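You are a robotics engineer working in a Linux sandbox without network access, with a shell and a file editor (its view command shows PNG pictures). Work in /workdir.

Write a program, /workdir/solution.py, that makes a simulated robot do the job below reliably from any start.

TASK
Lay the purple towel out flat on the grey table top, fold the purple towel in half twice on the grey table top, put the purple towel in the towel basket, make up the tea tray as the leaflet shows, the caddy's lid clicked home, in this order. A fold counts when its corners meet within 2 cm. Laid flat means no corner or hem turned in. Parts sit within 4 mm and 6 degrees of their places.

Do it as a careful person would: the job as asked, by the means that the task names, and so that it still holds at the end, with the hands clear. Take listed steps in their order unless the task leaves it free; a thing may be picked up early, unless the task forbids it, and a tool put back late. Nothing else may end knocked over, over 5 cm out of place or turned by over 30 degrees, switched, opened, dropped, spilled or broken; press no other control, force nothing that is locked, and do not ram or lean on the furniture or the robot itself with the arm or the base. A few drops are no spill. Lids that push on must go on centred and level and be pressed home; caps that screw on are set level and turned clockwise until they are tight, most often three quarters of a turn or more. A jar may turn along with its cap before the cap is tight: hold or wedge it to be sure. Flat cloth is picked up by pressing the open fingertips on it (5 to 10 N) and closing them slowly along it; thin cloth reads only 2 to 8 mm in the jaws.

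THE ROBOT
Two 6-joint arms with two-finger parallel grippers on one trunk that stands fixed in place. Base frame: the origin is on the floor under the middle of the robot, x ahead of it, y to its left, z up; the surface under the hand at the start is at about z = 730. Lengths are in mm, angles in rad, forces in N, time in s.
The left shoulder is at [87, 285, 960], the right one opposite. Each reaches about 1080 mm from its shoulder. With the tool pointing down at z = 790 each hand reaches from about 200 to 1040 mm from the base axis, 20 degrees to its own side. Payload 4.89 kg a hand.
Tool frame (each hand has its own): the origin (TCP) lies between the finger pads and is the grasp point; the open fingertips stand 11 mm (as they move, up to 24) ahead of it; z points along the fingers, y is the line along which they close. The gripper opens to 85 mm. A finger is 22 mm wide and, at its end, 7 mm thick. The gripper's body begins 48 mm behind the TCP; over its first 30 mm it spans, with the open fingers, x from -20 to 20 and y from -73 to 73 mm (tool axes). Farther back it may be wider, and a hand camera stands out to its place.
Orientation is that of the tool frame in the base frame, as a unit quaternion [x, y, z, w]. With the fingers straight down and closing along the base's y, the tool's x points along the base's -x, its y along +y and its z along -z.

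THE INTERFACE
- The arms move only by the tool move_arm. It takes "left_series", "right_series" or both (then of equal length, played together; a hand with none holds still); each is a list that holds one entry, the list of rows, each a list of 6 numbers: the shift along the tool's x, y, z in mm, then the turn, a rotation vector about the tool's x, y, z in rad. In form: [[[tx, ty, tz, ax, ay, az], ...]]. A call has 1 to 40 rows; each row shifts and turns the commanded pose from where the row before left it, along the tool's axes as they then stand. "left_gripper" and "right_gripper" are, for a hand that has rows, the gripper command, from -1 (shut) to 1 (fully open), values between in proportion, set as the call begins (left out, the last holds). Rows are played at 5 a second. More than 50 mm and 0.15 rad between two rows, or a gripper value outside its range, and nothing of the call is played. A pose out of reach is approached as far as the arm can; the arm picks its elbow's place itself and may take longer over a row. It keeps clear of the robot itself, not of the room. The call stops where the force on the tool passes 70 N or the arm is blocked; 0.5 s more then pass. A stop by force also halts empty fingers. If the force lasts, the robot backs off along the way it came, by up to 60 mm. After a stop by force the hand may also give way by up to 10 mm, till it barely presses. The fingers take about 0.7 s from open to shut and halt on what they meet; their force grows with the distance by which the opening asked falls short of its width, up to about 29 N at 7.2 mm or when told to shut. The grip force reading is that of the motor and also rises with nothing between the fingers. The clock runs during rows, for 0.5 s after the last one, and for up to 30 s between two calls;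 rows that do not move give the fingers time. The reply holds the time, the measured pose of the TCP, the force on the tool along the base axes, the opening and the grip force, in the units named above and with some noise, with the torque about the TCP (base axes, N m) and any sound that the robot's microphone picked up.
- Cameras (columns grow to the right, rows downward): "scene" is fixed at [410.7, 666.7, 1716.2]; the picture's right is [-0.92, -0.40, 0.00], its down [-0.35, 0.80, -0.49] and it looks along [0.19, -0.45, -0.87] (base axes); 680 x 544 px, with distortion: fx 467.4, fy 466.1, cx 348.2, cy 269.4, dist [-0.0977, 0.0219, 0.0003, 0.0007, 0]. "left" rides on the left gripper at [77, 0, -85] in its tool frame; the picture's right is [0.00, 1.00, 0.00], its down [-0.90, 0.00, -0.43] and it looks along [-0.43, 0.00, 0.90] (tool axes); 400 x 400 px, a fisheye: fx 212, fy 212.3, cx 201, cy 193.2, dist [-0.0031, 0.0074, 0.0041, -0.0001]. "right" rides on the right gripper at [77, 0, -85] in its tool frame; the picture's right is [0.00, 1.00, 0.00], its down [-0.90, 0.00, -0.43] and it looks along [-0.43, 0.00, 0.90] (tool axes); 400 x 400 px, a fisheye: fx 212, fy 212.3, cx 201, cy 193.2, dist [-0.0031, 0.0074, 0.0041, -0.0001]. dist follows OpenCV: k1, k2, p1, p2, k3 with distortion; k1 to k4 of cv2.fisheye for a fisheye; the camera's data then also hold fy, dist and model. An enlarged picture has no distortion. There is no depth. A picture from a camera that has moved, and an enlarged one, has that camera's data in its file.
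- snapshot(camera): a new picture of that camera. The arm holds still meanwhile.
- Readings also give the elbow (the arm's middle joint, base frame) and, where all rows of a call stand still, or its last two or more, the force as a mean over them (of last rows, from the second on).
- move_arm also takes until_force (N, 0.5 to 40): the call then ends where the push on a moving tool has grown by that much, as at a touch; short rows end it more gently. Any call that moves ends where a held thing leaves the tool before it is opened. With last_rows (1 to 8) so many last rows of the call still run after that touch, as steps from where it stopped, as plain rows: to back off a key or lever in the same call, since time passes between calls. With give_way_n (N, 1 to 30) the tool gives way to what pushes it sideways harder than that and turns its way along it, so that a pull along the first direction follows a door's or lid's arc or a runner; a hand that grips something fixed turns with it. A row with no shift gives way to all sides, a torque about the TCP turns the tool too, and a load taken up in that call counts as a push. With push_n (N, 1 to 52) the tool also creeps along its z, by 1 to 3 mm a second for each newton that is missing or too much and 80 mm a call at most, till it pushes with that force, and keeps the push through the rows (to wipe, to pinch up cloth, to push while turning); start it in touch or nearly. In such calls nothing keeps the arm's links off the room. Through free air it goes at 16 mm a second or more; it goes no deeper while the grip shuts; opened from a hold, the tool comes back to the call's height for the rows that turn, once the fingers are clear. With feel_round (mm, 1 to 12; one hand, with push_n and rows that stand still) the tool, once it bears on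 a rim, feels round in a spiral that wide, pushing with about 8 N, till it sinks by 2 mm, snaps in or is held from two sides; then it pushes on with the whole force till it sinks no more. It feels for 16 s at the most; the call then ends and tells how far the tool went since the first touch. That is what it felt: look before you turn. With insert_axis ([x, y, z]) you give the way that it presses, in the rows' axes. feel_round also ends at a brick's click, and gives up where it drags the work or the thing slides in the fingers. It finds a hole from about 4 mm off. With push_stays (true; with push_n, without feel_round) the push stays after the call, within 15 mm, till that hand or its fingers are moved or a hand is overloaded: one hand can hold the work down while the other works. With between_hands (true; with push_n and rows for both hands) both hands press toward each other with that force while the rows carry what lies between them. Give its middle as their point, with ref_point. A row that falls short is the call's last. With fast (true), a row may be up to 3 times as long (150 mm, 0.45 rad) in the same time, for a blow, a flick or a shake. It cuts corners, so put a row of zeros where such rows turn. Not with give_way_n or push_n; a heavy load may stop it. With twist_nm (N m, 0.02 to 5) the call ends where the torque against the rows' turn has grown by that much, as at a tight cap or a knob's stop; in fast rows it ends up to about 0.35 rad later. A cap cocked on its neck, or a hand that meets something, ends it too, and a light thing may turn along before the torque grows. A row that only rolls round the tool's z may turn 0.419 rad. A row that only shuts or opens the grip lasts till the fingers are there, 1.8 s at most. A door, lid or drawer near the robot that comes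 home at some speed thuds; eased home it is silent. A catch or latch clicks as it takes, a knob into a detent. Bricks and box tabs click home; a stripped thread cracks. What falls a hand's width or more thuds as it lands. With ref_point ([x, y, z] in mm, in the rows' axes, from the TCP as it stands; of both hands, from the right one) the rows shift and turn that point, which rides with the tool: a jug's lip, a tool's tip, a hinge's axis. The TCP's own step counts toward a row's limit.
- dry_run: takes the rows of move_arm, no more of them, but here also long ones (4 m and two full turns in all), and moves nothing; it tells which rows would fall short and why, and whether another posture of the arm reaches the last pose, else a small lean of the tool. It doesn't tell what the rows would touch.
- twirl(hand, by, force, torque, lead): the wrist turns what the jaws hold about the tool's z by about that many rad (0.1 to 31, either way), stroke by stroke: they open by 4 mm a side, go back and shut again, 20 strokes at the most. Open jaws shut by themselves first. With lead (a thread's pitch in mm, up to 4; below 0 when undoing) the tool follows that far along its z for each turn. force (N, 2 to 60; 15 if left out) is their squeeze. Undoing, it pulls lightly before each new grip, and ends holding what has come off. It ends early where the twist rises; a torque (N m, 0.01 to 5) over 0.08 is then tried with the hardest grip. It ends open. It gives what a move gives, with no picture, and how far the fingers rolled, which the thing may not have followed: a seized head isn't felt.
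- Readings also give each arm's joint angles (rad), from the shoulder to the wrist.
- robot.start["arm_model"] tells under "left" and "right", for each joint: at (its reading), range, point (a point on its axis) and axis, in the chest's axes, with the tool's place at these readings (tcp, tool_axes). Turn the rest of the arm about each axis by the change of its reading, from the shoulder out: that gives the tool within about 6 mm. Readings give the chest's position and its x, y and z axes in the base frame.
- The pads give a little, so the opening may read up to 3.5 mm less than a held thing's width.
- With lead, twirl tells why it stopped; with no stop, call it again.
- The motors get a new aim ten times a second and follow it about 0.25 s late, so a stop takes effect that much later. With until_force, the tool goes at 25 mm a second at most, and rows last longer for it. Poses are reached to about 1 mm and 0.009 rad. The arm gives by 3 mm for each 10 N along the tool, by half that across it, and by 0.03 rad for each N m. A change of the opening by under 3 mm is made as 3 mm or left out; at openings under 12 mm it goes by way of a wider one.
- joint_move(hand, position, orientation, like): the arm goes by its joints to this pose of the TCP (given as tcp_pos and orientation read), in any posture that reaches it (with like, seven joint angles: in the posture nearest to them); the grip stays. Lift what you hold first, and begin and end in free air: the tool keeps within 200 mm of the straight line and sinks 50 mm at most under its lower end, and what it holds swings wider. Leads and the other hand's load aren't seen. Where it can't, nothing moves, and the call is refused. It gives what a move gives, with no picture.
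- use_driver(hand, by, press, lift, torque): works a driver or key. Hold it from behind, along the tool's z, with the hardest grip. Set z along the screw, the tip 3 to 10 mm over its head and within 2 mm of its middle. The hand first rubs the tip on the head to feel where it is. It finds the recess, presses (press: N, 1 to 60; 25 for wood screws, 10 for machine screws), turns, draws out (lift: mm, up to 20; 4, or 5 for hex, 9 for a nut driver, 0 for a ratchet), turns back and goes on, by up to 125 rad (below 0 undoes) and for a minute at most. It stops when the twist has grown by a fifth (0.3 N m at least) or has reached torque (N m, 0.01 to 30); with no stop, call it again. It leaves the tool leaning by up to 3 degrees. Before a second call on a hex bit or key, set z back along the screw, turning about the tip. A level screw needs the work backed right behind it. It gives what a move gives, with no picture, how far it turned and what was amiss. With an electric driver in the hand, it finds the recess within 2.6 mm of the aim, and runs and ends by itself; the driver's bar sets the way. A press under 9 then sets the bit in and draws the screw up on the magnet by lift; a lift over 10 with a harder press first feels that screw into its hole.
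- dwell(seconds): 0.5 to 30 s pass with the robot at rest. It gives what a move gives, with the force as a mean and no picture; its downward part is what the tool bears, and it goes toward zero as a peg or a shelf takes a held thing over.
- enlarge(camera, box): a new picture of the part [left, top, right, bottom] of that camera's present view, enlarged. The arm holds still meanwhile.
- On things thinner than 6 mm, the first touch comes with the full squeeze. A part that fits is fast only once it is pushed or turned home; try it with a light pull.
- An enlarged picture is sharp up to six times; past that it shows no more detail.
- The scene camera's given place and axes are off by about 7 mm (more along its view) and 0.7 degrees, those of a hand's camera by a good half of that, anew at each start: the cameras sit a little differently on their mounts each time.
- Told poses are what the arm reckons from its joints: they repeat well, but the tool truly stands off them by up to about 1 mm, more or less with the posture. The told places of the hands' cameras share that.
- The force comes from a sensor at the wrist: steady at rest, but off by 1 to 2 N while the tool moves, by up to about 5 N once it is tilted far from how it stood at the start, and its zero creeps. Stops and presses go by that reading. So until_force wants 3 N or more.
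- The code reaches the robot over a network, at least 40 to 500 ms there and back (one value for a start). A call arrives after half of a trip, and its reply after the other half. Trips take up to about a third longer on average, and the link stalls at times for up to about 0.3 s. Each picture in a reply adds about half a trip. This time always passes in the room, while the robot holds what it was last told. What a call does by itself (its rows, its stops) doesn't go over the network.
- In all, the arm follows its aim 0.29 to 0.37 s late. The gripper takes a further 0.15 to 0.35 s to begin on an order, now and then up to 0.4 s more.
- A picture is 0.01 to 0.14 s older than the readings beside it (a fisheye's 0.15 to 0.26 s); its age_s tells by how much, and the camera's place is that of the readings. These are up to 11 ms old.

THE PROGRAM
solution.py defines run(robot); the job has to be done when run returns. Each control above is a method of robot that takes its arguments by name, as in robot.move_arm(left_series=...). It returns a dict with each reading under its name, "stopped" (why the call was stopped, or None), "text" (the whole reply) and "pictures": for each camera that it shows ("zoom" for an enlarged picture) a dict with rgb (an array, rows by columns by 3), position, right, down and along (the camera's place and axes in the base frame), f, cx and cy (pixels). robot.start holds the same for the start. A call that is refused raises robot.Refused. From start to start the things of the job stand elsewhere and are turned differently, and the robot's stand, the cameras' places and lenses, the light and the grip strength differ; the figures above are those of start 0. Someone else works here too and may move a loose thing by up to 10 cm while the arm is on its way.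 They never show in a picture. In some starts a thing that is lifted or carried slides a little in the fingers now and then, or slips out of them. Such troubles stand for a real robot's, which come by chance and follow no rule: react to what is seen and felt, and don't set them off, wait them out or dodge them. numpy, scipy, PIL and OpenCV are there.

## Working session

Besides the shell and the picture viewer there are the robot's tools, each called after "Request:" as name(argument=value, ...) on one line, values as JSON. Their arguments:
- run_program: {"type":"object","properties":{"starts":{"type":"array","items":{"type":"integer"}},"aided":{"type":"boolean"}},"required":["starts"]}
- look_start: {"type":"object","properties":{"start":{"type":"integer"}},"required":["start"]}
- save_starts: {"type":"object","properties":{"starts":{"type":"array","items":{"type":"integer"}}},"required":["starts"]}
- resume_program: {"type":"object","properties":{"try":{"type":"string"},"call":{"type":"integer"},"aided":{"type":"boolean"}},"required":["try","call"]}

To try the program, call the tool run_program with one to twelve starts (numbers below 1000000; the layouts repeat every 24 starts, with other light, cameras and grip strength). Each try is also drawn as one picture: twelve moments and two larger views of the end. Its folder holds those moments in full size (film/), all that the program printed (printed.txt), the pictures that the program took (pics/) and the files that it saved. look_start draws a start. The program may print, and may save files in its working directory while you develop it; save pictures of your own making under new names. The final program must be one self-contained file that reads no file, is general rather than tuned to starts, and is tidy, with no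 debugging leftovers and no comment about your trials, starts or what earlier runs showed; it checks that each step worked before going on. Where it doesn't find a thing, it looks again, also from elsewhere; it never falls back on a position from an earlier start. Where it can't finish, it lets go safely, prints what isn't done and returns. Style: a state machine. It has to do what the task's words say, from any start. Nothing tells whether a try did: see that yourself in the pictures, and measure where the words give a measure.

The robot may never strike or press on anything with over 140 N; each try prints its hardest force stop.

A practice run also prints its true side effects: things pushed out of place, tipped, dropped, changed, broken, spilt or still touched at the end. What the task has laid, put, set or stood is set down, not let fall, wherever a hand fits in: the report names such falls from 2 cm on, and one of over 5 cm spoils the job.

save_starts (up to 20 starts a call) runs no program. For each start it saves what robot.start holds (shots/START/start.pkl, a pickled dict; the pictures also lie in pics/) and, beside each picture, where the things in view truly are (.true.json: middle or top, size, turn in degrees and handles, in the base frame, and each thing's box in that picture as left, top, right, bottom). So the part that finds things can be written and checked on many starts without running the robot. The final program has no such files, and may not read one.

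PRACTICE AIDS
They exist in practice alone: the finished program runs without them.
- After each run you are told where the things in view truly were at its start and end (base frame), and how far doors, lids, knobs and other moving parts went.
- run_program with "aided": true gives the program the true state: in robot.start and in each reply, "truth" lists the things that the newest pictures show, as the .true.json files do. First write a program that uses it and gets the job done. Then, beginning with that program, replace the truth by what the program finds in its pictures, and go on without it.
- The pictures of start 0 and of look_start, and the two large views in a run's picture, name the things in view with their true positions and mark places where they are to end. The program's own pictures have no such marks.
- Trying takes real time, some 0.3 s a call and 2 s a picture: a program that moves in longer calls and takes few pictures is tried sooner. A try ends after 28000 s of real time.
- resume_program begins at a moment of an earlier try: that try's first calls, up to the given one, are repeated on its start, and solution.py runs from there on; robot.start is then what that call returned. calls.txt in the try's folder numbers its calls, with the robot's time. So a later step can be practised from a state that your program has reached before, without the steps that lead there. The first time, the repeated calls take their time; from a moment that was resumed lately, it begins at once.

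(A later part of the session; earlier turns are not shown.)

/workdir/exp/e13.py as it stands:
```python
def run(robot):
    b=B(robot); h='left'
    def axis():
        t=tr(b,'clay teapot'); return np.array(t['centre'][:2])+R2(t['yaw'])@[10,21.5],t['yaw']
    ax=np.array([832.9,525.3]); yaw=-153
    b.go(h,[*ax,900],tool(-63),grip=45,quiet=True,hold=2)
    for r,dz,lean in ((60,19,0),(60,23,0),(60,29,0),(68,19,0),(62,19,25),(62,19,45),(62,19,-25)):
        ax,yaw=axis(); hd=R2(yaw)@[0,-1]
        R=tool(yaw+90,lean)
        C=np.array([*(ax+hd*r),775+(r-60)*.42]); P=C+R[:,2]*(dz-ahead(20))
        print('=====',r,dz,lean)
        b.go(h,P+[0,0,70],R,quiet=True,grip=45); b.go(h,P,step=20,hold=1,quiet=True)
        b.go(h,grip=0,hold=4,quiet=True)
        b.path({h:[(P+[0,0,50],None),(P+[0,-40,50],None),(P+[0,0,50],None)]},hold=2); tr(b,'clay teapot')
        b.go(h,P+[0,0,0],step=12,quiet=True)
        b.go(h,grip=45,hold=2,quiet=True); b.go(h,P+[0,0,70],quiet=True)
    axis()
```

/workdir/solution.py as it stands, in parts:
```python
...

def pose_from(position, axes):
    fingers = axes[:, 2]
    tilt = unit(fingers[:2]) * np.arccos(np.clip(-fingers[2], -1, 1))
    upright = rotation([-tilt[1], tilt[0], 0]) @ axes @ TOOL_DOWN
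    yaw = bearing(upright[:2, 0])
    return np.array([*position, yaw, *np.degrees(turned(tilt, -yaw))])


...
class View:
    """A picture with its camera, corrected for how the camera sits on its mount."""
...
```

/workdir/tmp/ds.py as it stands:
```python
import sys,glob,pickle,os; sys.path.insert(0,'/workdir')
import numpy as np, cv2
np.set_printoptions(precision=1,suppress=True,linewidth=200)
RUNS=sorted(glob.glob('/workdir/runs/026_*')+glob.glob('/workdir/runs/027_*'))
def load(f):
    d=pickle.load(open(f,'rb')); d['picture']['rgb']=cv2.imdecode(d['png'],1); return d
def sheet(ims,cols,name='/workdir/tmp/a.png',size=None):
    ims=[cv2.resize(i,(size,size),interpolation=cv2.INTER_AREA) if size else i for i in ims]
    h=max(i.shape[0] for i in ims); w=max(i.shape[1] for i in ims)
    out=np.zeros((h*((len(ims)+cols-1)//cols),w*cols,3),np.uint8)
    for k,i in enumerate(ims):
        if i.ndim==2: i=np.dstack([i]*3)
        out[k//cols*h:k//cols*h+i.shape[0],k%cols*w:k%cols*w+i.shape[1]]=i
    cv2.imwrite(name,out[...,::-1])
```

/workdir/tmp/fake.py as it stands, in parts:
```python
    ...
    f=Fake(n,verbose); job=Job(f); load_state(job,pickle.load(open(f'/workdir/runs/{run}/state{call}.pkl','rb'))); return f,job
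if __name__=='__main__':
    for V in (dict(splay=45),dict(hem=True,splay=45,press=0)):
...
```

```bash
cd /workdir && for s in 78 83 84 89; do d=runs/048_start$s; echo "##### $s"; grep -v "^   #" $d/log.txt | sed -n '/=== return_tray/,$p' | grep -E "teapot" | grep -v "teapot lid" | grep -v "socket teapot"| head -n 21| cut -c1-170 | sed -E 's/ +/ /g'; done
```

```text
##### 78
 * seat teapot [964.7 369. 730. -47.6] left [973.4 347.9 797.1 22.4 0. -28. ] [614.2 382.5 738. -87.3]
 * in hand teapot [1.4 1.4 0.9] 0.0 -1.24 0.3 ('true', array([ 0.4, -0.1, -1.9]), 'tilt', np.float64(1.0))
 * seated teapot 5.34
PART teapot true off [-1.2 0.2] z 731.0 yaw 3.0 tilt 6.0 tray err [-0.4 0.5]
 * check teapot [-4.7 -0.5] 3.58
 * seat teapot [610.2 383.2 738. 276.3] left [616.6 361.4 805.1 376.3 0. -28. ] [614.2 382.5 738. -87.3]
 * in hand teapot [-0.2 2.8 1.3] 0.0 -1.69 0.3 ('true', array([ 0.8, 1. , -5.4]), 'tilt', np.float64(6.0))
 * seated teapot 2.64
PART teapot true off [1.5 0.4] z 728.0 yaw 1.0 tilt 9.0 tray err [-0.4 2.5]
 * check teapot [-2.8 -2.7] 0.13
 * seat teapot [612.9 384. 738. 272.8] left [618. 361.7 805.1 372.8 0. -28. ] [614.2 382.5 738. -87.3]
 * seat teapot [614.5 383.3 738. 3.5] left [630.2 366.8 805.1 43.5 0. -28. ] [614.2 382.5 738. -87.3]
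 * in hand teapot [-2.2 3.8 3.9] 0.0 -5.33 0.28 ('true', array([ 2.3, 1.2, -8.9]), 'tilt', np.float64(8.0))
 * seated teapot 2.74
PART teapot true off [ 1.5 -0.1] z 729.0 yaw -90.0 tilt 9.0 tray err [-0.4 2.5]
 * check teapot [-2.2 1.4] 91.41
 * seat teapot [612.8 386.7 738. 181.3] left [611.4 363.9 805.1 356.3 0. -28. ] [614.2 382.5 738. -87.3]
 * in hand teapot [-3. 3.4 3.3] 0.0 -4.58 0.24 ('true', array([ 0.1, 3.4, -1.3]), 'tilt', np.float64(8.0))
 * seated teapot 0.34
PART teapot true off [ 0.4 -1. ] z 738.0 yaw 0.0 tilt 0.0 tray err [-0.4 3.5]
 * check teapot [ 0.8 -1.1] 0.83
##### 83
 * seat teapot [896.7 542.2 730. -57.7] left [907.2 521.9 797.1 27.3 0. -28. ] [611.8 432. 738. -86.3]
 * in hand teapot [0. 2.2 1.2] 0.0 -1.73 0.3 ('true', array([ 0.3, 0.9, -3.3]), 'tilt', np.float64(1.0))
 * seated teapot 6.74
PART teapot true off [-1.4 -0.1] z 732.0 yaw 2.0 tilt 6.0 tray err [-0.8 -0.7]
 * check teapot [-3.6 -0.3] 1.83
 * seat teapot [608. 431.9 738. 275.5] left [619.6 412.2 805.1 390.5 0. -28. ] [611.8 432. 738. -86.3]
 * seat teapot [607.9 431.9 738. 6.2] left [624.3 416.1 805.1 46.2 0. -28. ] [611.8 432. 738. -86.3]
 * in hand teapot [-1.4 3.2 2.4] 0.0 -3.42 0.29 ('true', array([-0.3, 1.9, -0.9]), 'tilt', np.float64(2.0))
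 * seated teapot 3.84
PART teapot true off [ 0.3 -0.1] z 738.0 yaw -86.0 tilt 0.0 tray err [-3.8 0.3]
 * check teapot [-0.7 -0.6] 86.11
 * seat teapot [607.7 433. 738. 187.6] left [608.8 410.2 805.1 362.6 0. -28. ] [611.8 432. 738. -86.3]
 * in hand teapot [-1.5 -0.9 3.3] 0.0 -4.63 0.26 ('true', array([ 1.2, 0.6, -1.4]), 'tilt', np.float64(0.0))
 * seated teapot 5.84
PART teapot true off [-0.9 1.5] z 732.0 yaw 6.0 tilt 5.0 tray err [-3.8 0.3]
 * check teapot [-3.3 0.3] 6.36
 * seat teapot [605.9 433.9 738. 280.1] left [619. 415.2 805.1 395.1 0. -28. ] [611.8 432. 738. -86.3]
 * seat teapot [605.2 434.1 738. 2.2] left [620.5 417.2 805.1 42.2 0. -28. ] [611.8 432. 738. -86.3]
 * in hand teapot [-3.9 3.5 2.2] 0.0 -3.08 0.31 ('true', array([-1.3, 1.3, -3.5]), 'tilt', np.float64(2.0))
 * seated teapot 7.85
PART teapot true off [ 0.7 -0.9] z 730.0 yaw -83.0 tilt 8.0 tray err [-5.8 2.3]
##### 84
 * seat teapot [ 894.2 358.4 730. -170.1] left [896.1 335.7 797.1 4.9 0. -28. ] [624.4 313. 738. -94.3]
 * in hand teapot [ 0.6 1. -1.8] 0.0 2.44 0.28 ('true', array([ 0. , 0.6, -2.4]), 'tilt', np.float64(1.0))
 * seated teapot 5.34
PART teapot true off [1.1 0.2] z 738.0 yaw 8.0 tilt 0.0 tray err [0.9 0.3]
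 * check teapot [0.6 0.1] 8.05
 * seat teapot [625.2 313.6 738. 273.8] left [630.6 291.5 805.1 373.8 0. -28. ] [624.4 313. 738. -94.3]
 * seat teapot [625.2 314. 738. 1.4] left [626.6 336.8 805.1 -3.6 0. 28. ] [624.4 313. 738. -94.3]
 * in hand teapot [-1.6 -0.4 -6.5] 0.0 8.86 0.29 ('true', array([ 0.7, 0.8, -12.2]), 'tilt', np.float64(6.0))
 * TROUBLE assemble the place for the teapot is not where it was
 * set down teapot 7.14
 * seat teapot [621. 313.2 738. -90.2] left [624.9 290.7 805.1 9.8 0. -28. ] [624.3 313.4 738. -94.2]
 * seat teapot [622.2 313. 738. 1.2] left [623.7 335.7 805.1 -3.8 0. 28. ] [624.3 313.4 738. -94.2]
 * in hand teapot [-1.4 -3.4 -0.7] 0.0 0.94 0.29 ('true', array([-0.1, -2.7, -5.2]), 'tilt', np.float64(5.0))
 * seated teapot 3.14
PART teapot true off [0. 1.2] z 729.0 yaw -100.0 tilt 7.0 tray err [-0.1 -2.1]
 * check teapot [2.4 1.5] 100.37
 * seat teapot [626.3 313.8 738. 165.4] left [630.4 291.4 805.1 370.4 0. -28. ] [624.3 313.4 738. -94.2]
 * in hand teapot [1.7 3.7 6.9] 0.0 -9.26 0.22 ('true', array([ 0.6, 2.3, -4.6]), 'tilt', np.float64(4.0))
 * seated teapot 3.34
PART teapot true off [-1. 0.1] z 730.0 yaw -3.0 tilt 6.0 tray err [0.9 0.9]
 * check teapot [-2.7 2. ] 2.19
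##### 89
 * seat teapot [ 914.4 426.4 730. -174.3] left [920.6 404.4 797.1 15.7 0. -28. ] [596.8 405. 738. 99.3]
 * in hand teapot [ 0.7 1.2 -0.3] 0.0 0.37 0.28 ('true', array([-0.8, 0.5, -2.4]), 'tilt', np.float64(1.0))
 * seated teapot 4.84
PART teapot true off [-0.2 -1. ] z 738.0 yaw 1.0 tilt 0.0 tray err [-0.3 0.1]
 * check teapot [-2.5 1.3] 5.88
 * seat teapot [595.7 404.9 738. 93.4] left [596.3 427.7 805.1 -1.6 0. 28. ] [596.8 405. 738. 99.3]
 * in hand teapot [ 0.2 -1.9 0.6] 0.0 -0.85 0.3 ('true', array([-0.3, -1.4, -2. ]), 'tilt', np.float64(1.0))
 * seated teapot 7.04
PART teapot true off [-0.1 -0.6] z 738.0 yaw 0.0 tilt 0.0 tray err [-0.3 -0.9]
 * check teapot [-2.5 3.4] 6.09
 * seat teapot [596. 404.3 738. 93.2] left [596.7 427. 805.1 -1.8 0. 28. ] [596.8 405. 738. 99.3]
 * in hand teapot [ 0.1 -2.3 1. ] 0.0 -1.4 0.29 ('true', array([-0.6, -1.3, -1.3]), 'tilt', np.float64(1.0))
 * seated teapot 6.14
PART teapot true off [ 0.2 -0.1] z 738.0 yaw -9.0 tilt 0.0 tray err [-1.3 -1.9]
 * check teapot [-1.9 3.6] 12.98
 * seat teapot [596. 403.6 738. 86.3] left [599.4 426.1 805.1 -8.7 0. 28. ] [596.8 405. 738. 99.3]
 * in hand teapot [-0.2 -1.8 0.6] 0.0 -0.85 0.31 ('true', array([-1.2, -1.8, -2.1]), 'tilt', np.float64(1.0))
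 * seated teapot 7.24
PART teapot true off [-0.6 -0. ] z 738.0 yaw -4.0 tilt 0.0 tray err [-1.3 -1.9]
 * check teapot [-2.2 2.9] 9.37
 * seat teapot [595.3 403.3 738. 90. ] left [597.3 426. 805.1 -5. 0. 28. ] [596.8 405. 738. 99.3]
```

```bash
cd /workdir && ls exp; grep -l -i "teapot" exp/*.py; ls *.md *.txt 2>/dev/null; grep -i -h "inside\|internal" exp/*.py | head; for s in 78 83; do sed -n '/seat teapot \[/,/check teapot/p' runs/048_start$s/log.txt | head -n 24 | cut -c1-150; done
```

```text
asm.py
b1.py
base.py
data1.py
e1.py
e10.py
e11.py
e12.py
e13.py
e14.py
e2.py
e3.py
e4.py
e5.py
e6.py
e7.py
e8.py
e9.py
full.py
r1.py
r2.py
r3.py
s1.py
s2.py
s3.py
s4.py
t1.py
t2.py
w1.py
exp/data1.py
exp/e13.py
exp/e14.py
exp/r1.py
exp/w1.py
  * seat teapot [964.7 369.  730.  -47.6] left [973.4 347.9 797.1  22.4   0.  -28. ] [614.2 382.5 738.  -87.3]
   #255 553.5 l [952.9, 397.6, 897.8, 22.3, -0.1, -27.9] F[-1.5, -1.5, 1.0] w25.9 g0.2 j9   
   #256 enlarge {'camera': 'left', 'box': [146, 79, 326, 259]}
   #257 555.3 l [965.1, 372.4, 845.7, 21.9, -0.1, -27.9] F[-1.5, -0.9, 0.8] w25.9 g0.1 j10   
   #258 enlarge {'camera': 'left', 'box': [171, 116, 321, 266]}
   #259 558.4 l [975.3, 348.8, 797.5, 21.3, -0.1, -27.9] F[-1.1, -1.2, 1.6] w25.9 g0.1 j12 {'until_force': 6}  
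   #260 559.5 l [974.0, 347.9, 797.0, 21.3, -0.1, -27.9] F[-0.8, -0.9, 1.2] w25.9 g0.1 j12   
   #261 560.6 l [975.1, 349.3, 797.2, 21.6, 0.2, -28.5] F[-1.1, -1.5, 1.6] w25.9 g0.1 j12   
   #262 562.9 l [975.2, 348.4, 797.2, 21.8, 0.1, -28.4] F[-0.9, -2.3, 1.5] w4.8 g26.5 j12   
   #263 564.0 l [973.8, 349.1, 816.2, 21.4, -0.1, -27.8] F[-0.7, -1.2, -2.1] w4.8 g26.8 j12   
  * way [20, 20, 20, 20, 21, 36, 46, 53, 53, 53, 53, 53, 53, 53, 53, 53, 53, 60]
   #264 569.2 l [660.6, 343.8, 857.0, -17.1, 0.2, -28.1] F[-0.8, -0.9, -1.5] w4.8 g26.7 j-36   
   #265 enlarge {'camera': 'left', 'box': [150, 164, 340, 354]}
  * in hand teapot [1.4 1.4 0.9] 0.0 -1.24 0.3 ('true', array([ 0.4, -0.1, -1.9]), 'tilt', np.float64(1.0))
   #266 enlarge {'camera': 'left', 'box': [219, 59, 355, 195]}
  * socket large ring [0.7 1.3]
   #267 570.7 l [608.1, 362.5, 856.7, -17.3, -0.2, -27.9] F[-0.8, -1.2, -2.2] w4.8 g26.8 j-39   
   #268 571.8 l [608.5, 361.1, 829.9, -17.5, 0.3, -27.9] F[-0.4, -1.0, -1.7] w4.8 g26.6 j-39   
   #269 572.9 l [608.4, 362.8, 829.1, -16.9, -0.3, -28.1] F[-0.5, -1.1, -1.5] w4.8 g26.1 j-39   
   #270 574.0 l [607.7, 361.8, 828.4, -17.4, -0.1, -28.2] F[-0.1, -0.5, -1.6] w4.8 g26.6 j-39   
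   #271 576.5 l [608.3, 361.7, 810.4, -17.5, 0.2, -27.7] F[-1.3, -1.4, -1.3] w4.8 g27.1 j-39 {'until_force': 4} stopped in row 9 (left hand): the forc
  * seated teapot 5.34
   #272 578.4 l [608.3, 361.7, 810.4, -17.5, 0.2, -27.7] F[-0.8, -1.2, 0.3] w20.0 g0.1 j-39   
   #273 579.5 l [611.8, 375.2, 837.0, -17.5, 0.3, -27.7] F[-0.3, -1.1, -0.8] w20.0 g0.1 j-40   
  * seat teapot [896.7 542.2 730.  -57.7] left [907.2 521.9 797.1  27.3   0.  -28. ] [611.8 432.  738.  -86.3]
   #233 541.9 l [882.1, 570.6, 899.3, 27.4, -0.2, -27.8] F[-0.1, -1.6, 0.0] w25.6 g0.1 j-0   
   #234 enlarge {'camera': 'left', 'box': [146, 79, 324, 257]}
   #235 543.8 l [895.4, 544.3, 845.3, 27.8, 0.2, -28.1] F[0.5, -0.9, 0.7] w25.6 g0.1 j3   
   #236 enlarge {'camera': 'left', 'box': [171, 115, 321, 265]}
   #237 547.1 l [906.7, 521.4, 797.3, 28.2, 0.3, -28.0] F[-0.2, -1.3, 0.7] w25.6 g0.0 j5 {'until_force': 6}  
   #238 548.2 l [907.6, 522.3, 796.8, 28.3, -0.3, -27.8] F[0.2, -1.4, 0.1] w25.6 g0.0 j5   
   #239 549.4 l [906.5, 521.6, 797.0, 27.8, 0.2, -28.1] F[0.4, -1.7, 0.6] w25.6 g0.0 j5   
   #240 551.8 l [906.7, 521.4, 797.4, 27.8, 0.1, -28.0] F[1.2, -2.7, 2.6] w5.7 g21.7 j5   
   #241 553.0 l [906.7, 522.5, 816.5, 27.8, 0.2, -28.1] F[0.6, -1.9, -2.1] w5.7 g21.6 j5   
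  * way [20, 20, 21, 32, 32, 32, 35, 35, 35, 35, 35, 49, 60]
   #242 557.1 l [667.7, 406.6, 858.4, -1.1, -0.1, -28.2] F[0.1, -1.0, -1.7] w5.2 g21.4 j-26   
   #243 enlarge {'camera': 'left', 'box': [150, 164, 340, 354]}
  * in hand teapot [0.  2.2 1.2] 0.0 -1.73 0.3 ('true', array([ 0.3,  0.9, -3.3]), 'tilt', np.float64(1.0))
   #244 enlarge {'camera': 'left', 'box': [220, 59, 356, 195]}
  * socket large ring [-0.2  0.1]
   #245 558.9 l [610.3, 409.4, 858.6, -1.1, 0.0, -28.0] F[0.6, -1.2, -1.7] w5.2 g21.0 j-28   
   #246 560.1 l [611.3, 408.9, 829.4, -1.7, 0.1, -28.0] F[0.3, -1.3, -1.1] w5.2 g21.0 j-29   
   #247 561.2 l [611.5, 410.0, 829.2, -1.1, 0.0, -28.1] F[-0.2, -1.1, -1.0] w5.2 g21.0 j-28   
   #248 562.4 l [610.6, 409.0, 829.2, -1.1, 0.0, -28.1] F[0.3, -1.4, -1.2] w5.2 g20.7 j-28   
   #249 564.8 l [611.3, 409.3, 811.8, -1.7, 0.1, -27.8] F[-0.9, -2.6, -0.4] w5.2 g21.3 j-29 {'until_force': 4} stopped in row 9 (left hand): the force
  * seated teapot 6.74
   #250 566.8 l [611.3, 409.4, 811.9, -1.7, 0.1, -27.8] F[-0.3, -1.6, 0.7] w19.9 g0.1 j-29   
   #251 568.0 l [611.7, 423.4, 838.9, -1.4, -0.2, -27.7] F[0.3, -1.7, -0.2] w19.9 g0.1 j-30   
```

```bash
cd /workdir && cat > tmp/pp.py <<'E'
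from ds import *
from solution import *
def parts(run,kind,pre='part'):
    fs=sorted(glob.glob(f'/workdir/runs/{run}/{pre}*.pkl'),key=lambda f:int(f.split(pre)[-1][:-4]))
    return [d for d in map(load,fs) if d['kind']==kind]
def viewof(d):
    v=View(d['picture'],grey=d['grey']); v.position,v.axes=d['position'],d['axes']; return v
if __name__=='__main__':
    kind=sys.argv[1]; n=int(sys.argv[2]); size=int(sys.argv[3]); out=[]
    for r in sys.argv[4:]:
        for d in parts(r,kind)[:n]:
            im=cv2.resize(d['picture']['rgb'],(size,size),interpolation=cv2.INTER_AREA); cv2.putText(im,r[-2:],(2,14),0,0.5,(255,255,255)); out.append(im)
    sheet(out,max(1,1500//size))
E
python3 tmp/pp.py teapot 2 370 048_start78 048_start83 048_start84 048_start89
```

```text
(no output)
```

View /workdir/tmp/a.png

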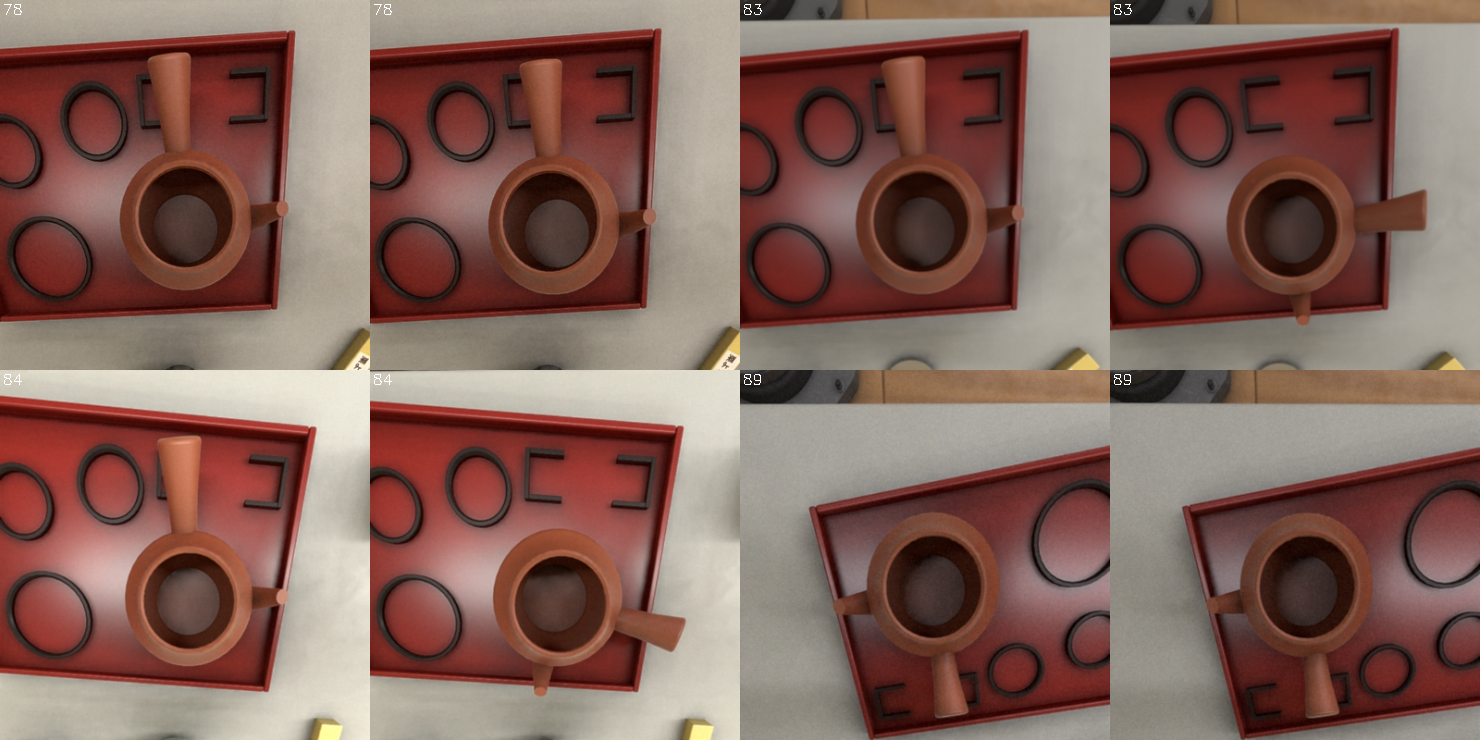

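```bash
cd /workdir && grep -n -i -B1 -A12 "teapot" exp/e13.py | head -70; cat exp/e14.py | head -40
```

```text
3-    def axis():
4:        t=tr(b,'clay teapot'); return np.array(t['centre'][:2])+R2(t['yaw'])@[10,21.5],t['yaw']
5-    ax=np.array([832.9,525.3]); yaw=-153
6-    b.go(h,[*ax,900],tool(-63),grip=45,quiet=True,hold=2)
7-    for r,dz,lean in ((60,19,0),(60,23,0),(60,29,0),(68,19,0),(62,19,25),(62,19,45),(62,19,-25)):
8-        ax,yaw=axis(); hd=R2(yaw)@[0,-1]
9-        R=tool(yaw+90,lean)
10-        C=np.array([*(ax+hd*r),775+(r-60)*.42]); P=C+R[:,2]*(dz-ahead(20))
11-        print('=====',r,dz,lean)
12-        b.go(h,P+[0,0,70],R,quiet=True,grip=45); b.go(h,P,step=20,hold=1,quiet=True)
13-        b.go(h,grip=0,hold=4,quiet=True)
14:        b.path({h:[(P+[0,0,50],None),(P+[0,-40,50],None),(P+[0,0,50],None)]},hold=2); tr(b,'clay teapot')
15-        b.go(h,P+[0,0,0],step=12,quiet=True)
16-        b.go(h,grip=45,hold=2,quiet=True); b.go(h,P+[0,0,70],quiet=True)
17-    axis()
def run(robot):
    b=B(robot); h='left'
    T=[t for t in json.load(open('/workdir/shots/0/pics/000_scene.true.json'))['things']]
    P={t['name']:np.array(t.get('centre',t.get('top'))) for t in T}
    tray=lambda u,v:np.array([549,460])+R2(-87.6)@[u,v]
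    def get(h,name,ztip,w,yaw=0,near=None,wo=None):
        c=P[name] if near is None else near
        b.go(h,[c[0],c[1],880],tool(yaw),quiet=True,hold=1); r=b.r.snapshot(camera=h)
        L=sorted([t for t in r['truth'] if t['name']==name],key=lambda t:np.hypot(*(np.array(t['centre'][:2])-c[:2])))
        print('=====',name,L[0]['centre'])
        return pick(b,h,L[0]['centre'][:2],ztip,w,yaw,wo=wo)
    def put(name,xy,ztcp,yaw,w,prof=True,**kw):
        if prof:
            profile(b,h,0); b.go('right',[600,-330,1000],DOWN,quiet=True)
        R=tool(yaw)
        b.go(h,[*xy,910],R,quiet=True); b.go(h,[*xy,ztcp+10],R,hold=1,step=20); tr(b,name,xy)
        b.go(h,[*xy,ztcp-8],R,step=3,until_force=4); tr(b,name,xy)
        if kw: b.go(h,hold=5,**kw); tr(b,name,xy)
        b.go(h,grip=w,hold=3,quiet=True); b.go(h,[*xy,900],R,quiet=True); tr(b,name,xy); print('want',xy)
    t=tr(b,'clay teapot'); pot=np.array(t['centre'][:2])+R2(t['yaw'])@[10,21.5]
    p=get(h,'tea strainer',764,63); put('tea strainer',pot,p[2]+31,45,75)
    p=get(h,'clay teapot lid',749,15,wo=35); put('clay teapot lid',pot,p[2]+62,0,30)
    p=get(h,'copper caddy',760,58,yaw=-20); put('copper caddy',tray(66,42),p[2]+8,70,72)
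    p=get(h,'inner caddy lid',737,10,wo=30); put('inner caddy lid',tray(66,42),p[2]+62,70,16)
    b.go(h,[550,300,950],DOWN,quiet=True)
    p=get('right','outer caddy lid',745,58)
    b.go('right',[540,-130,880],quiet=True); b.go('right',[540,-130,p[2]+5],quiet=True); b.go('right',[540,-130,p[2]-3],step=3,until_force=4); b.go('right',grip=80,hold=2,quiet=True); b.path({'right':[([540,-130,880],None),([600,-400,1000],None)]},quiet=True)
    p=get(h,'outer caddy lid',745,58,near=np.array([540,-130])); put('outer caddy lid',tray(66,42),p[2]+70,70,72,push_n=25)
    p=get(h,'celadon cup',766,54,near=np.array([608,270]),yaw=90); put('celadon cup',tray(15,-50),p[2]+8,75,66)
    p=get(h,'celadon cup',766,54,near=np.array([875,202]),yaw=0); put('celadon cup',tray(80,-35),p[2]+8,-35,66,prof=False)
```

```bash
cd /workdir && f(){ grep -v "^   #" runs/048_start$1/log.txt | sed -n '/=== return_tray/,$p' | grep -v -E "===|way|leaflet|trays|missing|socket" | sed -E 's/ +/ /g; s/np.float64//; s/array//; s/\. / /g' | cut -c1-135; }; echo "## 81"; f 81 | head -n 60
```

```text
## 81
 * seat teapot [991.6 488.6 730 -78.3] left [1005.3 470.3 797.1 36.7 0 -28 ] [640.9 504.5 738 -83 ]
 * in hand teapot [ 1.2 0.6 -0.4] 0.0 0.5 0.3 ('true', ([ 0.5, 1.1, -0.7]), 'tilt', (1.0))
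 * seated teapot -0.26
PART teapot true off [-0.7 -0.3] z 738.0 yaw 1.0 tilt 0.0 tray err [0.5 1.9]
 * check teapot [-0.7 1 ] 1.04
 * seat strainer [807 465 730 70.] left [807 465 781.4 370 0 0 ] [640.9 504.5 762 100 ]
 * in hand strainer [-0.2 -1 -1 ] 0.0 1.25 0.46 ('true', ([ 0.1, -0.1, -0.9]), 'tilt', (0.0))
 * seated strainer 2.26
PART strainer true off [-1.4 -0.3] z 762.0 yaw -64.0 tilt 0.0 tray err [0.5 1.9]
 * check strainer [-0.3 -0.6] 0
 * seat teapot lid [843.1 355.6 730 0 ] left [843.1 355.6 772.6 0 0 0 ] [640.9 504.5 793 20 ]
 * in hand teapot lid [-0 -0.9 -0 ] 0.0 0.05 0.39 ('true', ([-0.8, -0.5, -0.4]), 'tilt', (1.0))
 * seated teapot lid 0.39
PART teapot lid true off [-1.4 -1.3] z 793.0 yaw 110.0 tilt 0.0 tray err [0.5 1.9]
 * check teapot lid [-0.4 -1 ] 0
 * seat caddy [547 645 730 70.] left [547 645 778.4 400 0 0 ] [674.2 396.7 738 40 ]
 * in hand caddy [ 1.4 -1.1 -1.4] 0.0 2.16 0.55 ('true', ([2 , 0.2, 0.1]), 'tilt', (0.0))
 * seated caddy 5.95
 * TROUBLE assemble stopped in row 4 (left hand): it sank and bears again, or is held from two sides; the commanded pose is now the mea
 * set down caddy -0.05
 * seat caddy [548.7 643.2 730 0 ] left [548.7 643.2 778.4 45 0 0 ] [674.2 396.7 738 330 ]
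 * in hand caddy [ 1.6 -0.7 -1.6] 0.0 2.59 0.51 ('true', ([ 0.9, -0.1, -0.4]), 'tilt', (0.0))
 * seated caddy 4.85
 * felt [ 1.3 -0.7 -0.6]
PART caddy true off [ 0.3 -0.6] z 738.0 yaw 55.0 tilt 0.0 tray err [ 6.5 -0.1]
 * check caddy [ 2 -1.3] 0
 * seat inner lid [ 620.3 -280.4 730 0 ] left [ 620.3 -280.4 762.7 315 0 0 ] [674.2 396.7 796 50 ]
 * in hand inner lid [-0.7 -1.1 0.6] 0.0 -0.74 0.3 ('true', ([-0.5, -0.3, -0.5]), 'tilt', (0.0))
 * seated inner lid -0.18
PART inner lid true off [-0.7 -1.6] z 796.0 yaw -97.0 tilt 0.0 tray err [ 6.5 -0.1]
 * check inner lid [-0.3 -0.6] 0
 * seat outer lid [ 537.6 -298.6 730 0 ] left [ 537.6 -298.6 763.6 315 0 0 ] [674.2 396.7 788 30 ]
 * in hand outer lid [ 1.4 -0.7 -2 ] 0.0 2.74 0.52 ('true', ([ 0 , -0.5, -1 ]), 'tilt', (1.0))
 * seated outer lid 1.72
 * pressed 0.12 1
PART outer lid true off [ 0.3 -0.6] z 788.0 yaw -63.0 tilt 0.0 tray err [ 6.5 -0.1]
 * check outer lid [1.2 0.3] 0
 * seat cup [807.2 583.2 730 0 ] left [807.2 583.2 784.9 15 0 0 ] [576.7 436.2 738 50 ]
 * in hand cup [ 0.5 -0.6 -0.5] 0.0 0.68 0.53 ('true', ([ 0.2, -0.8, -0.4]), 'tilt', (1.0))
 * seated cup 0.42
PART cup true off [-0.2 -0 ] z 738.0 yaw -44.0 tilt 0.0 tray err [ 6.5 -0.1]
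 * check cup [ 0.1 -0.7] 0
 * seat cup [ 566.2 -175.8 730 0 ] left [ 566.2 -175.8 784.9 315 0 0 ] [599.5 373.5 738 10 ]
 * in hand cup [ 0 -0.3 -0.2] 0.0 0.24 0.48 ('true', ([-1 , 0.5, -1.1]), 'tilt', (1.0))
 * seated cup 0.12
PART cup true off [-1 -0.3] z 738.0 yaw 94.0 tilt 0.0 tray err [ 6.5 -0.1]
 * check cup [-0.5 -0.4] 0
 * relay sweet [911.4 -47.4 730 -76.3] left [910.5 -43.6 764.9 -76.3 25 0 ] [747 45 730 -76.3]
 * set down sweet 0.35
 * seat sweet [747 45 730 -76.3] left [741.8 66.4 762.5 -76.3 0 0 ] [557.5 511.4 738 -83 ]
 * in hand sweet [ 4 -0 -2.7] 0.18 3.85 0.52 ('true', ([0 , 0.2, 0.3]), 'tilt', (0.0))
 * seated sweet 6.6
PART sweet true off [ 0.1 -1.2] z 738.0 yaw 0.0 tilt 5.0 tray err [ 6.5 -0.1]
 * TROUBLE assemble the sweet is not in its place
 * TROUBLE assemble the sweet cannot be reached
 * relay sweet [562 513.3 738 95 ] left [562 513.3 770.5 310 0 0 ] [567 665 730 95.]
 * relay sweet [565 508.8 738 -82.1] left [565 508.8 770.5 -47.1 0 0 ] [567 665 730 -82.1]
 * TROUBLE assemble stopped in row 4 (left hand): the held thing left the tool; the commanded pose is now the measured one
 * relay sweet [568.2 502.2 738 130.4] left [568.2 502.2 770.5 345.4 0 0 ] [567 305 730 130.4]
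 * relay sweet [568.6 502.6 738 -50.1] left [568.6 502.6 770.5 -15.1 0 0 ] [567 305 730 -50.1]
```

```bash
cd /workdir && grep -h "PART" runs/048_*/log.txt | grep -v "PART teapot true" | awk '{print}' | sed -E 's/ +/ /g' | python3 -c "
import sys,re,collections
import numpy as np
D=collections.defaultdict(list)
for l in sys.stdin:
    m=re.match(r'PART (.*) true off \[(.*?)\] z (\S+) yaw (\S+) tilt (\S+)',l)
    D[m[1]].append((np.hypot(*map(float,m[2].split())),float(m[3]),float(m[5])))
for k,v in D.items(): print(k,' '.join('%.1f/%d/%d'%x for x in v))
"; grep -h -E "seated|felt|pressed" runs/048_*/log.txt | grep -v "teapot [0-9]" | python3 -c "
import sys,re,collections
D=collections.defaultdict(list)
for l in sys.stdin:
    m=re.match(r'\s*\* (seated [a-z ]+|felt|pressed) (.*)',l); D[m[1]].append(m[2])
for k,v in D.items(): print(k,'|'.join(v))
"
```

```text
strainer 2.1/762/0 1.4/762/0 2.7/762/0 0.8/762/0 1.7/762/0 1.6/762/0 0.6/762/0 0.4/762/0 1.3/762/0 0.8/762/0 2.6/762/0 1.8/762/0 1.3/762/0
teapot lid 3.1/793/0 3.1/793/0 1.9/793/0 2.9/793/0 3.3/793/0 0.8/793/0 1.0/793/0 1.6/793/0 2.9/793/0 3.8/793/0 3.8/793/0 1.0/793/0 0.9/793/0 0.9/793/0 0.9/793/0 2.2/793/0 1.3/793/0 0.8/793/0 1.6/793/0 3.5/793/0 1.8/793/0 1.3/793/0
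caddy 1.6/738/0 0.7/738/0 1.8/738/0 1.1/738/0 0.7/738/0 1.6/738/0 1.5/738/0 0.8/738/0 1.3/738/0 1.0/738/0 0.9/738/0 0.7/738/0
inner lid 1.6/796/0 1.7/796/0 1.8/796/0 0.9/796/0 0.4/796/0 1.3/796/0 1.5/796/0 0.8/796/0 2.7/796/0 1.0/796/0 1.9/796/0 1.6/796/0
outer lid 1.6/788/0 0.7/788/0 0.7/788/0 0.9/788/0 0.7/788/0 1.3/788/0 0.7/788/0 1.7/788/0 1.7/788/0 0.6/788/0 0.6/788/0 1.8/788/0 1.1/788/0 1.3/788/0 1.3/788/0 1.0/788/0 1.9/788/0 0.7/788/0
cup 1.2/738/0 0.7/738/0 0.4/738/0 0.7/738/0 0.2/738/0 1.0/738/0 0.5/738/0 0.9/738/0 0.5/738/0 0.9/738/0 1.2/738/0 0.4/738/0 0.5/738/0 0.8/738/0 0.8/738/0 0.5/738/0 0.8/738/0 0.5/738/0 0.5/738/0 0.3/738/0 0.5/738/0 0.3/738/0 1.0/738/0 0.5/738/0 1.0/738/0 1.2/738/0 1.4/738/0 1.5/738/0 1.4/738/0 1.5/738/0 0.7/738/0 0.4/735/15 1.2/735/12 0.7/734/18 1.9/733/21 11.5/727/54 0.5/738/0 0.5/738/0 0.5/738/0
sweet 0.3/738/0 0.3/738/0 1.2/738/5 1.6/738/0 1.6/738/0 4.0/738/5 3.7/738/5 3.7/738/5 2.7/738/0 2.7/738/0 0.7/738/0 0.7/738/0 8.1/738/6 8.1/738/6
seated strainer 4.56|2.26|1.96|1.46|1.46|3.36|5.86|0.96|4.66|3.06|2.36|2.66|3.46
seated teapot lid 0.19|0.39|0.29|-0.11|-0.01|-0.41|-0.71|-0.21|-0.01|-0.01|-0.31|-0.31|0.29|-0.01
seated caddy 0.45|5.95|4.85|4.65|5.05|-0.25|4.55|3.55|0.75|-0.15|3.55|0.15|0.15
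seated inner lid 0.72|-0.18|-0.28|0.62|0.62|0.02|0.02|1.02|-0.08|-0.58|-0.18|-0.28
seated outer lid 1.22|1.72|14.22|2.12|1.52|12.92|1.72|1.72|1.32|13.02|16.22|13.22
pressed -7.98 1|0.12 1|-2.08 1|-6.58 1|-4.38 1|-3.48 1|-4.08 1|0.22 1|-3.88 1|-3.68 1|-4.38 1|-1.88 1
seated cup 1.02|1.12|0.42|0.12|5.02|0.52|-0.67|0.33|4.83|0.42|-0.58|-6.48|0.33|-0.08|0.12|4.73|0.02|0.33|0.73|5.92|5.42|11.87|13.12|13.08|1.23|2.23|0.33|0.73|-4.88
seated sweet 0.3|6.6|0.4|3.61|6.7|7.2|0.0|-0.75
seated teapot -0.26|-1.16
felt [ 1.3 -0.7 -0.6]|[-1.2  0.9 -1.9]|[ 0.3  1.4 -0.6]|[-0.4  0.  -3.6]|[-0.6  0.2 -0.5]|[ 0.3  0.4 -1.8]|[-1.2  0.6 -1.6]|[ 1.6 -0.6 -0.7]|[ 0.2 -1.9 -2.4]|[1.  1.2 2.4]|[-1.6 -1.  10.4]|[ 1.2  1.8 12.1]
```

```bash
cd /workdir && ls && wc -l src/*.py && cat mk.sh res.sh && cat exp/b1.py
```

```text
bak
exp
mk.sh
pics
res.sh
runs
shots
solution.py
src
start0
tmp
   210 src/a2_view.py
   180 src/a3_things.py
    89 src/a4_world.py
   151 src/a_geometry.py
   223 src/b_rig.py
   195 src/c_survey.py
   137 src/d_plan.py
   115 src/dev.py
   218 src/e_parts.py
   365 src/f_towel.py
   228 src/g_job.py
  2111 total
#!/bin/bash
# dev build: core modules + dev + experiment
cd /workdir; cat $(ls src/[a-z]*_*.py | LC_ALL=C sort -t_ -k1,1) src/dev.py "$@" > solution.py; python3 -c "import solution"
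#!/bin/bash
# res.sh RUN CALL exp.py : dev build with the saved state of that call embedded
cd /workdir; python3 - "$1" "$2" <<'PY' > tmp/state.py
import sys,pickle,base64
s=pickle.load(open('/workdir/shots/0/start.pkl','rb'))
print('SAVED=pickle.loads(__import__("base64").b64decode(%r))'%base64.b64encode(open(f'/workdir/runs/{sys.argv[1]}/state{sys.argv[2]}.pkl','rb').read()))
print('MODEL=pickle.loads(__import__("base64").b64decode(%r))'%base64.b64encode(pickle.dumps(s['arm_model'])))
print('CALL0=',sys.argv[2])
PY
./mk.sh tmp/state.py "${@:3}"
def run(robot):
    A,B,C,D=dict(splay=0),dict(splay=45),dict(splay=45,press=0),dict(splay=45,hem=True)
    TUNES.update(surveys=6,skip=3)
    TUNES.update({78:A,81:B,82:C,83:D,84:A,85:B,86:C,87:D,89:A,90:B,91:C,92:D}[start_no()]); log(TUNES)
    dev_run(robot)
```

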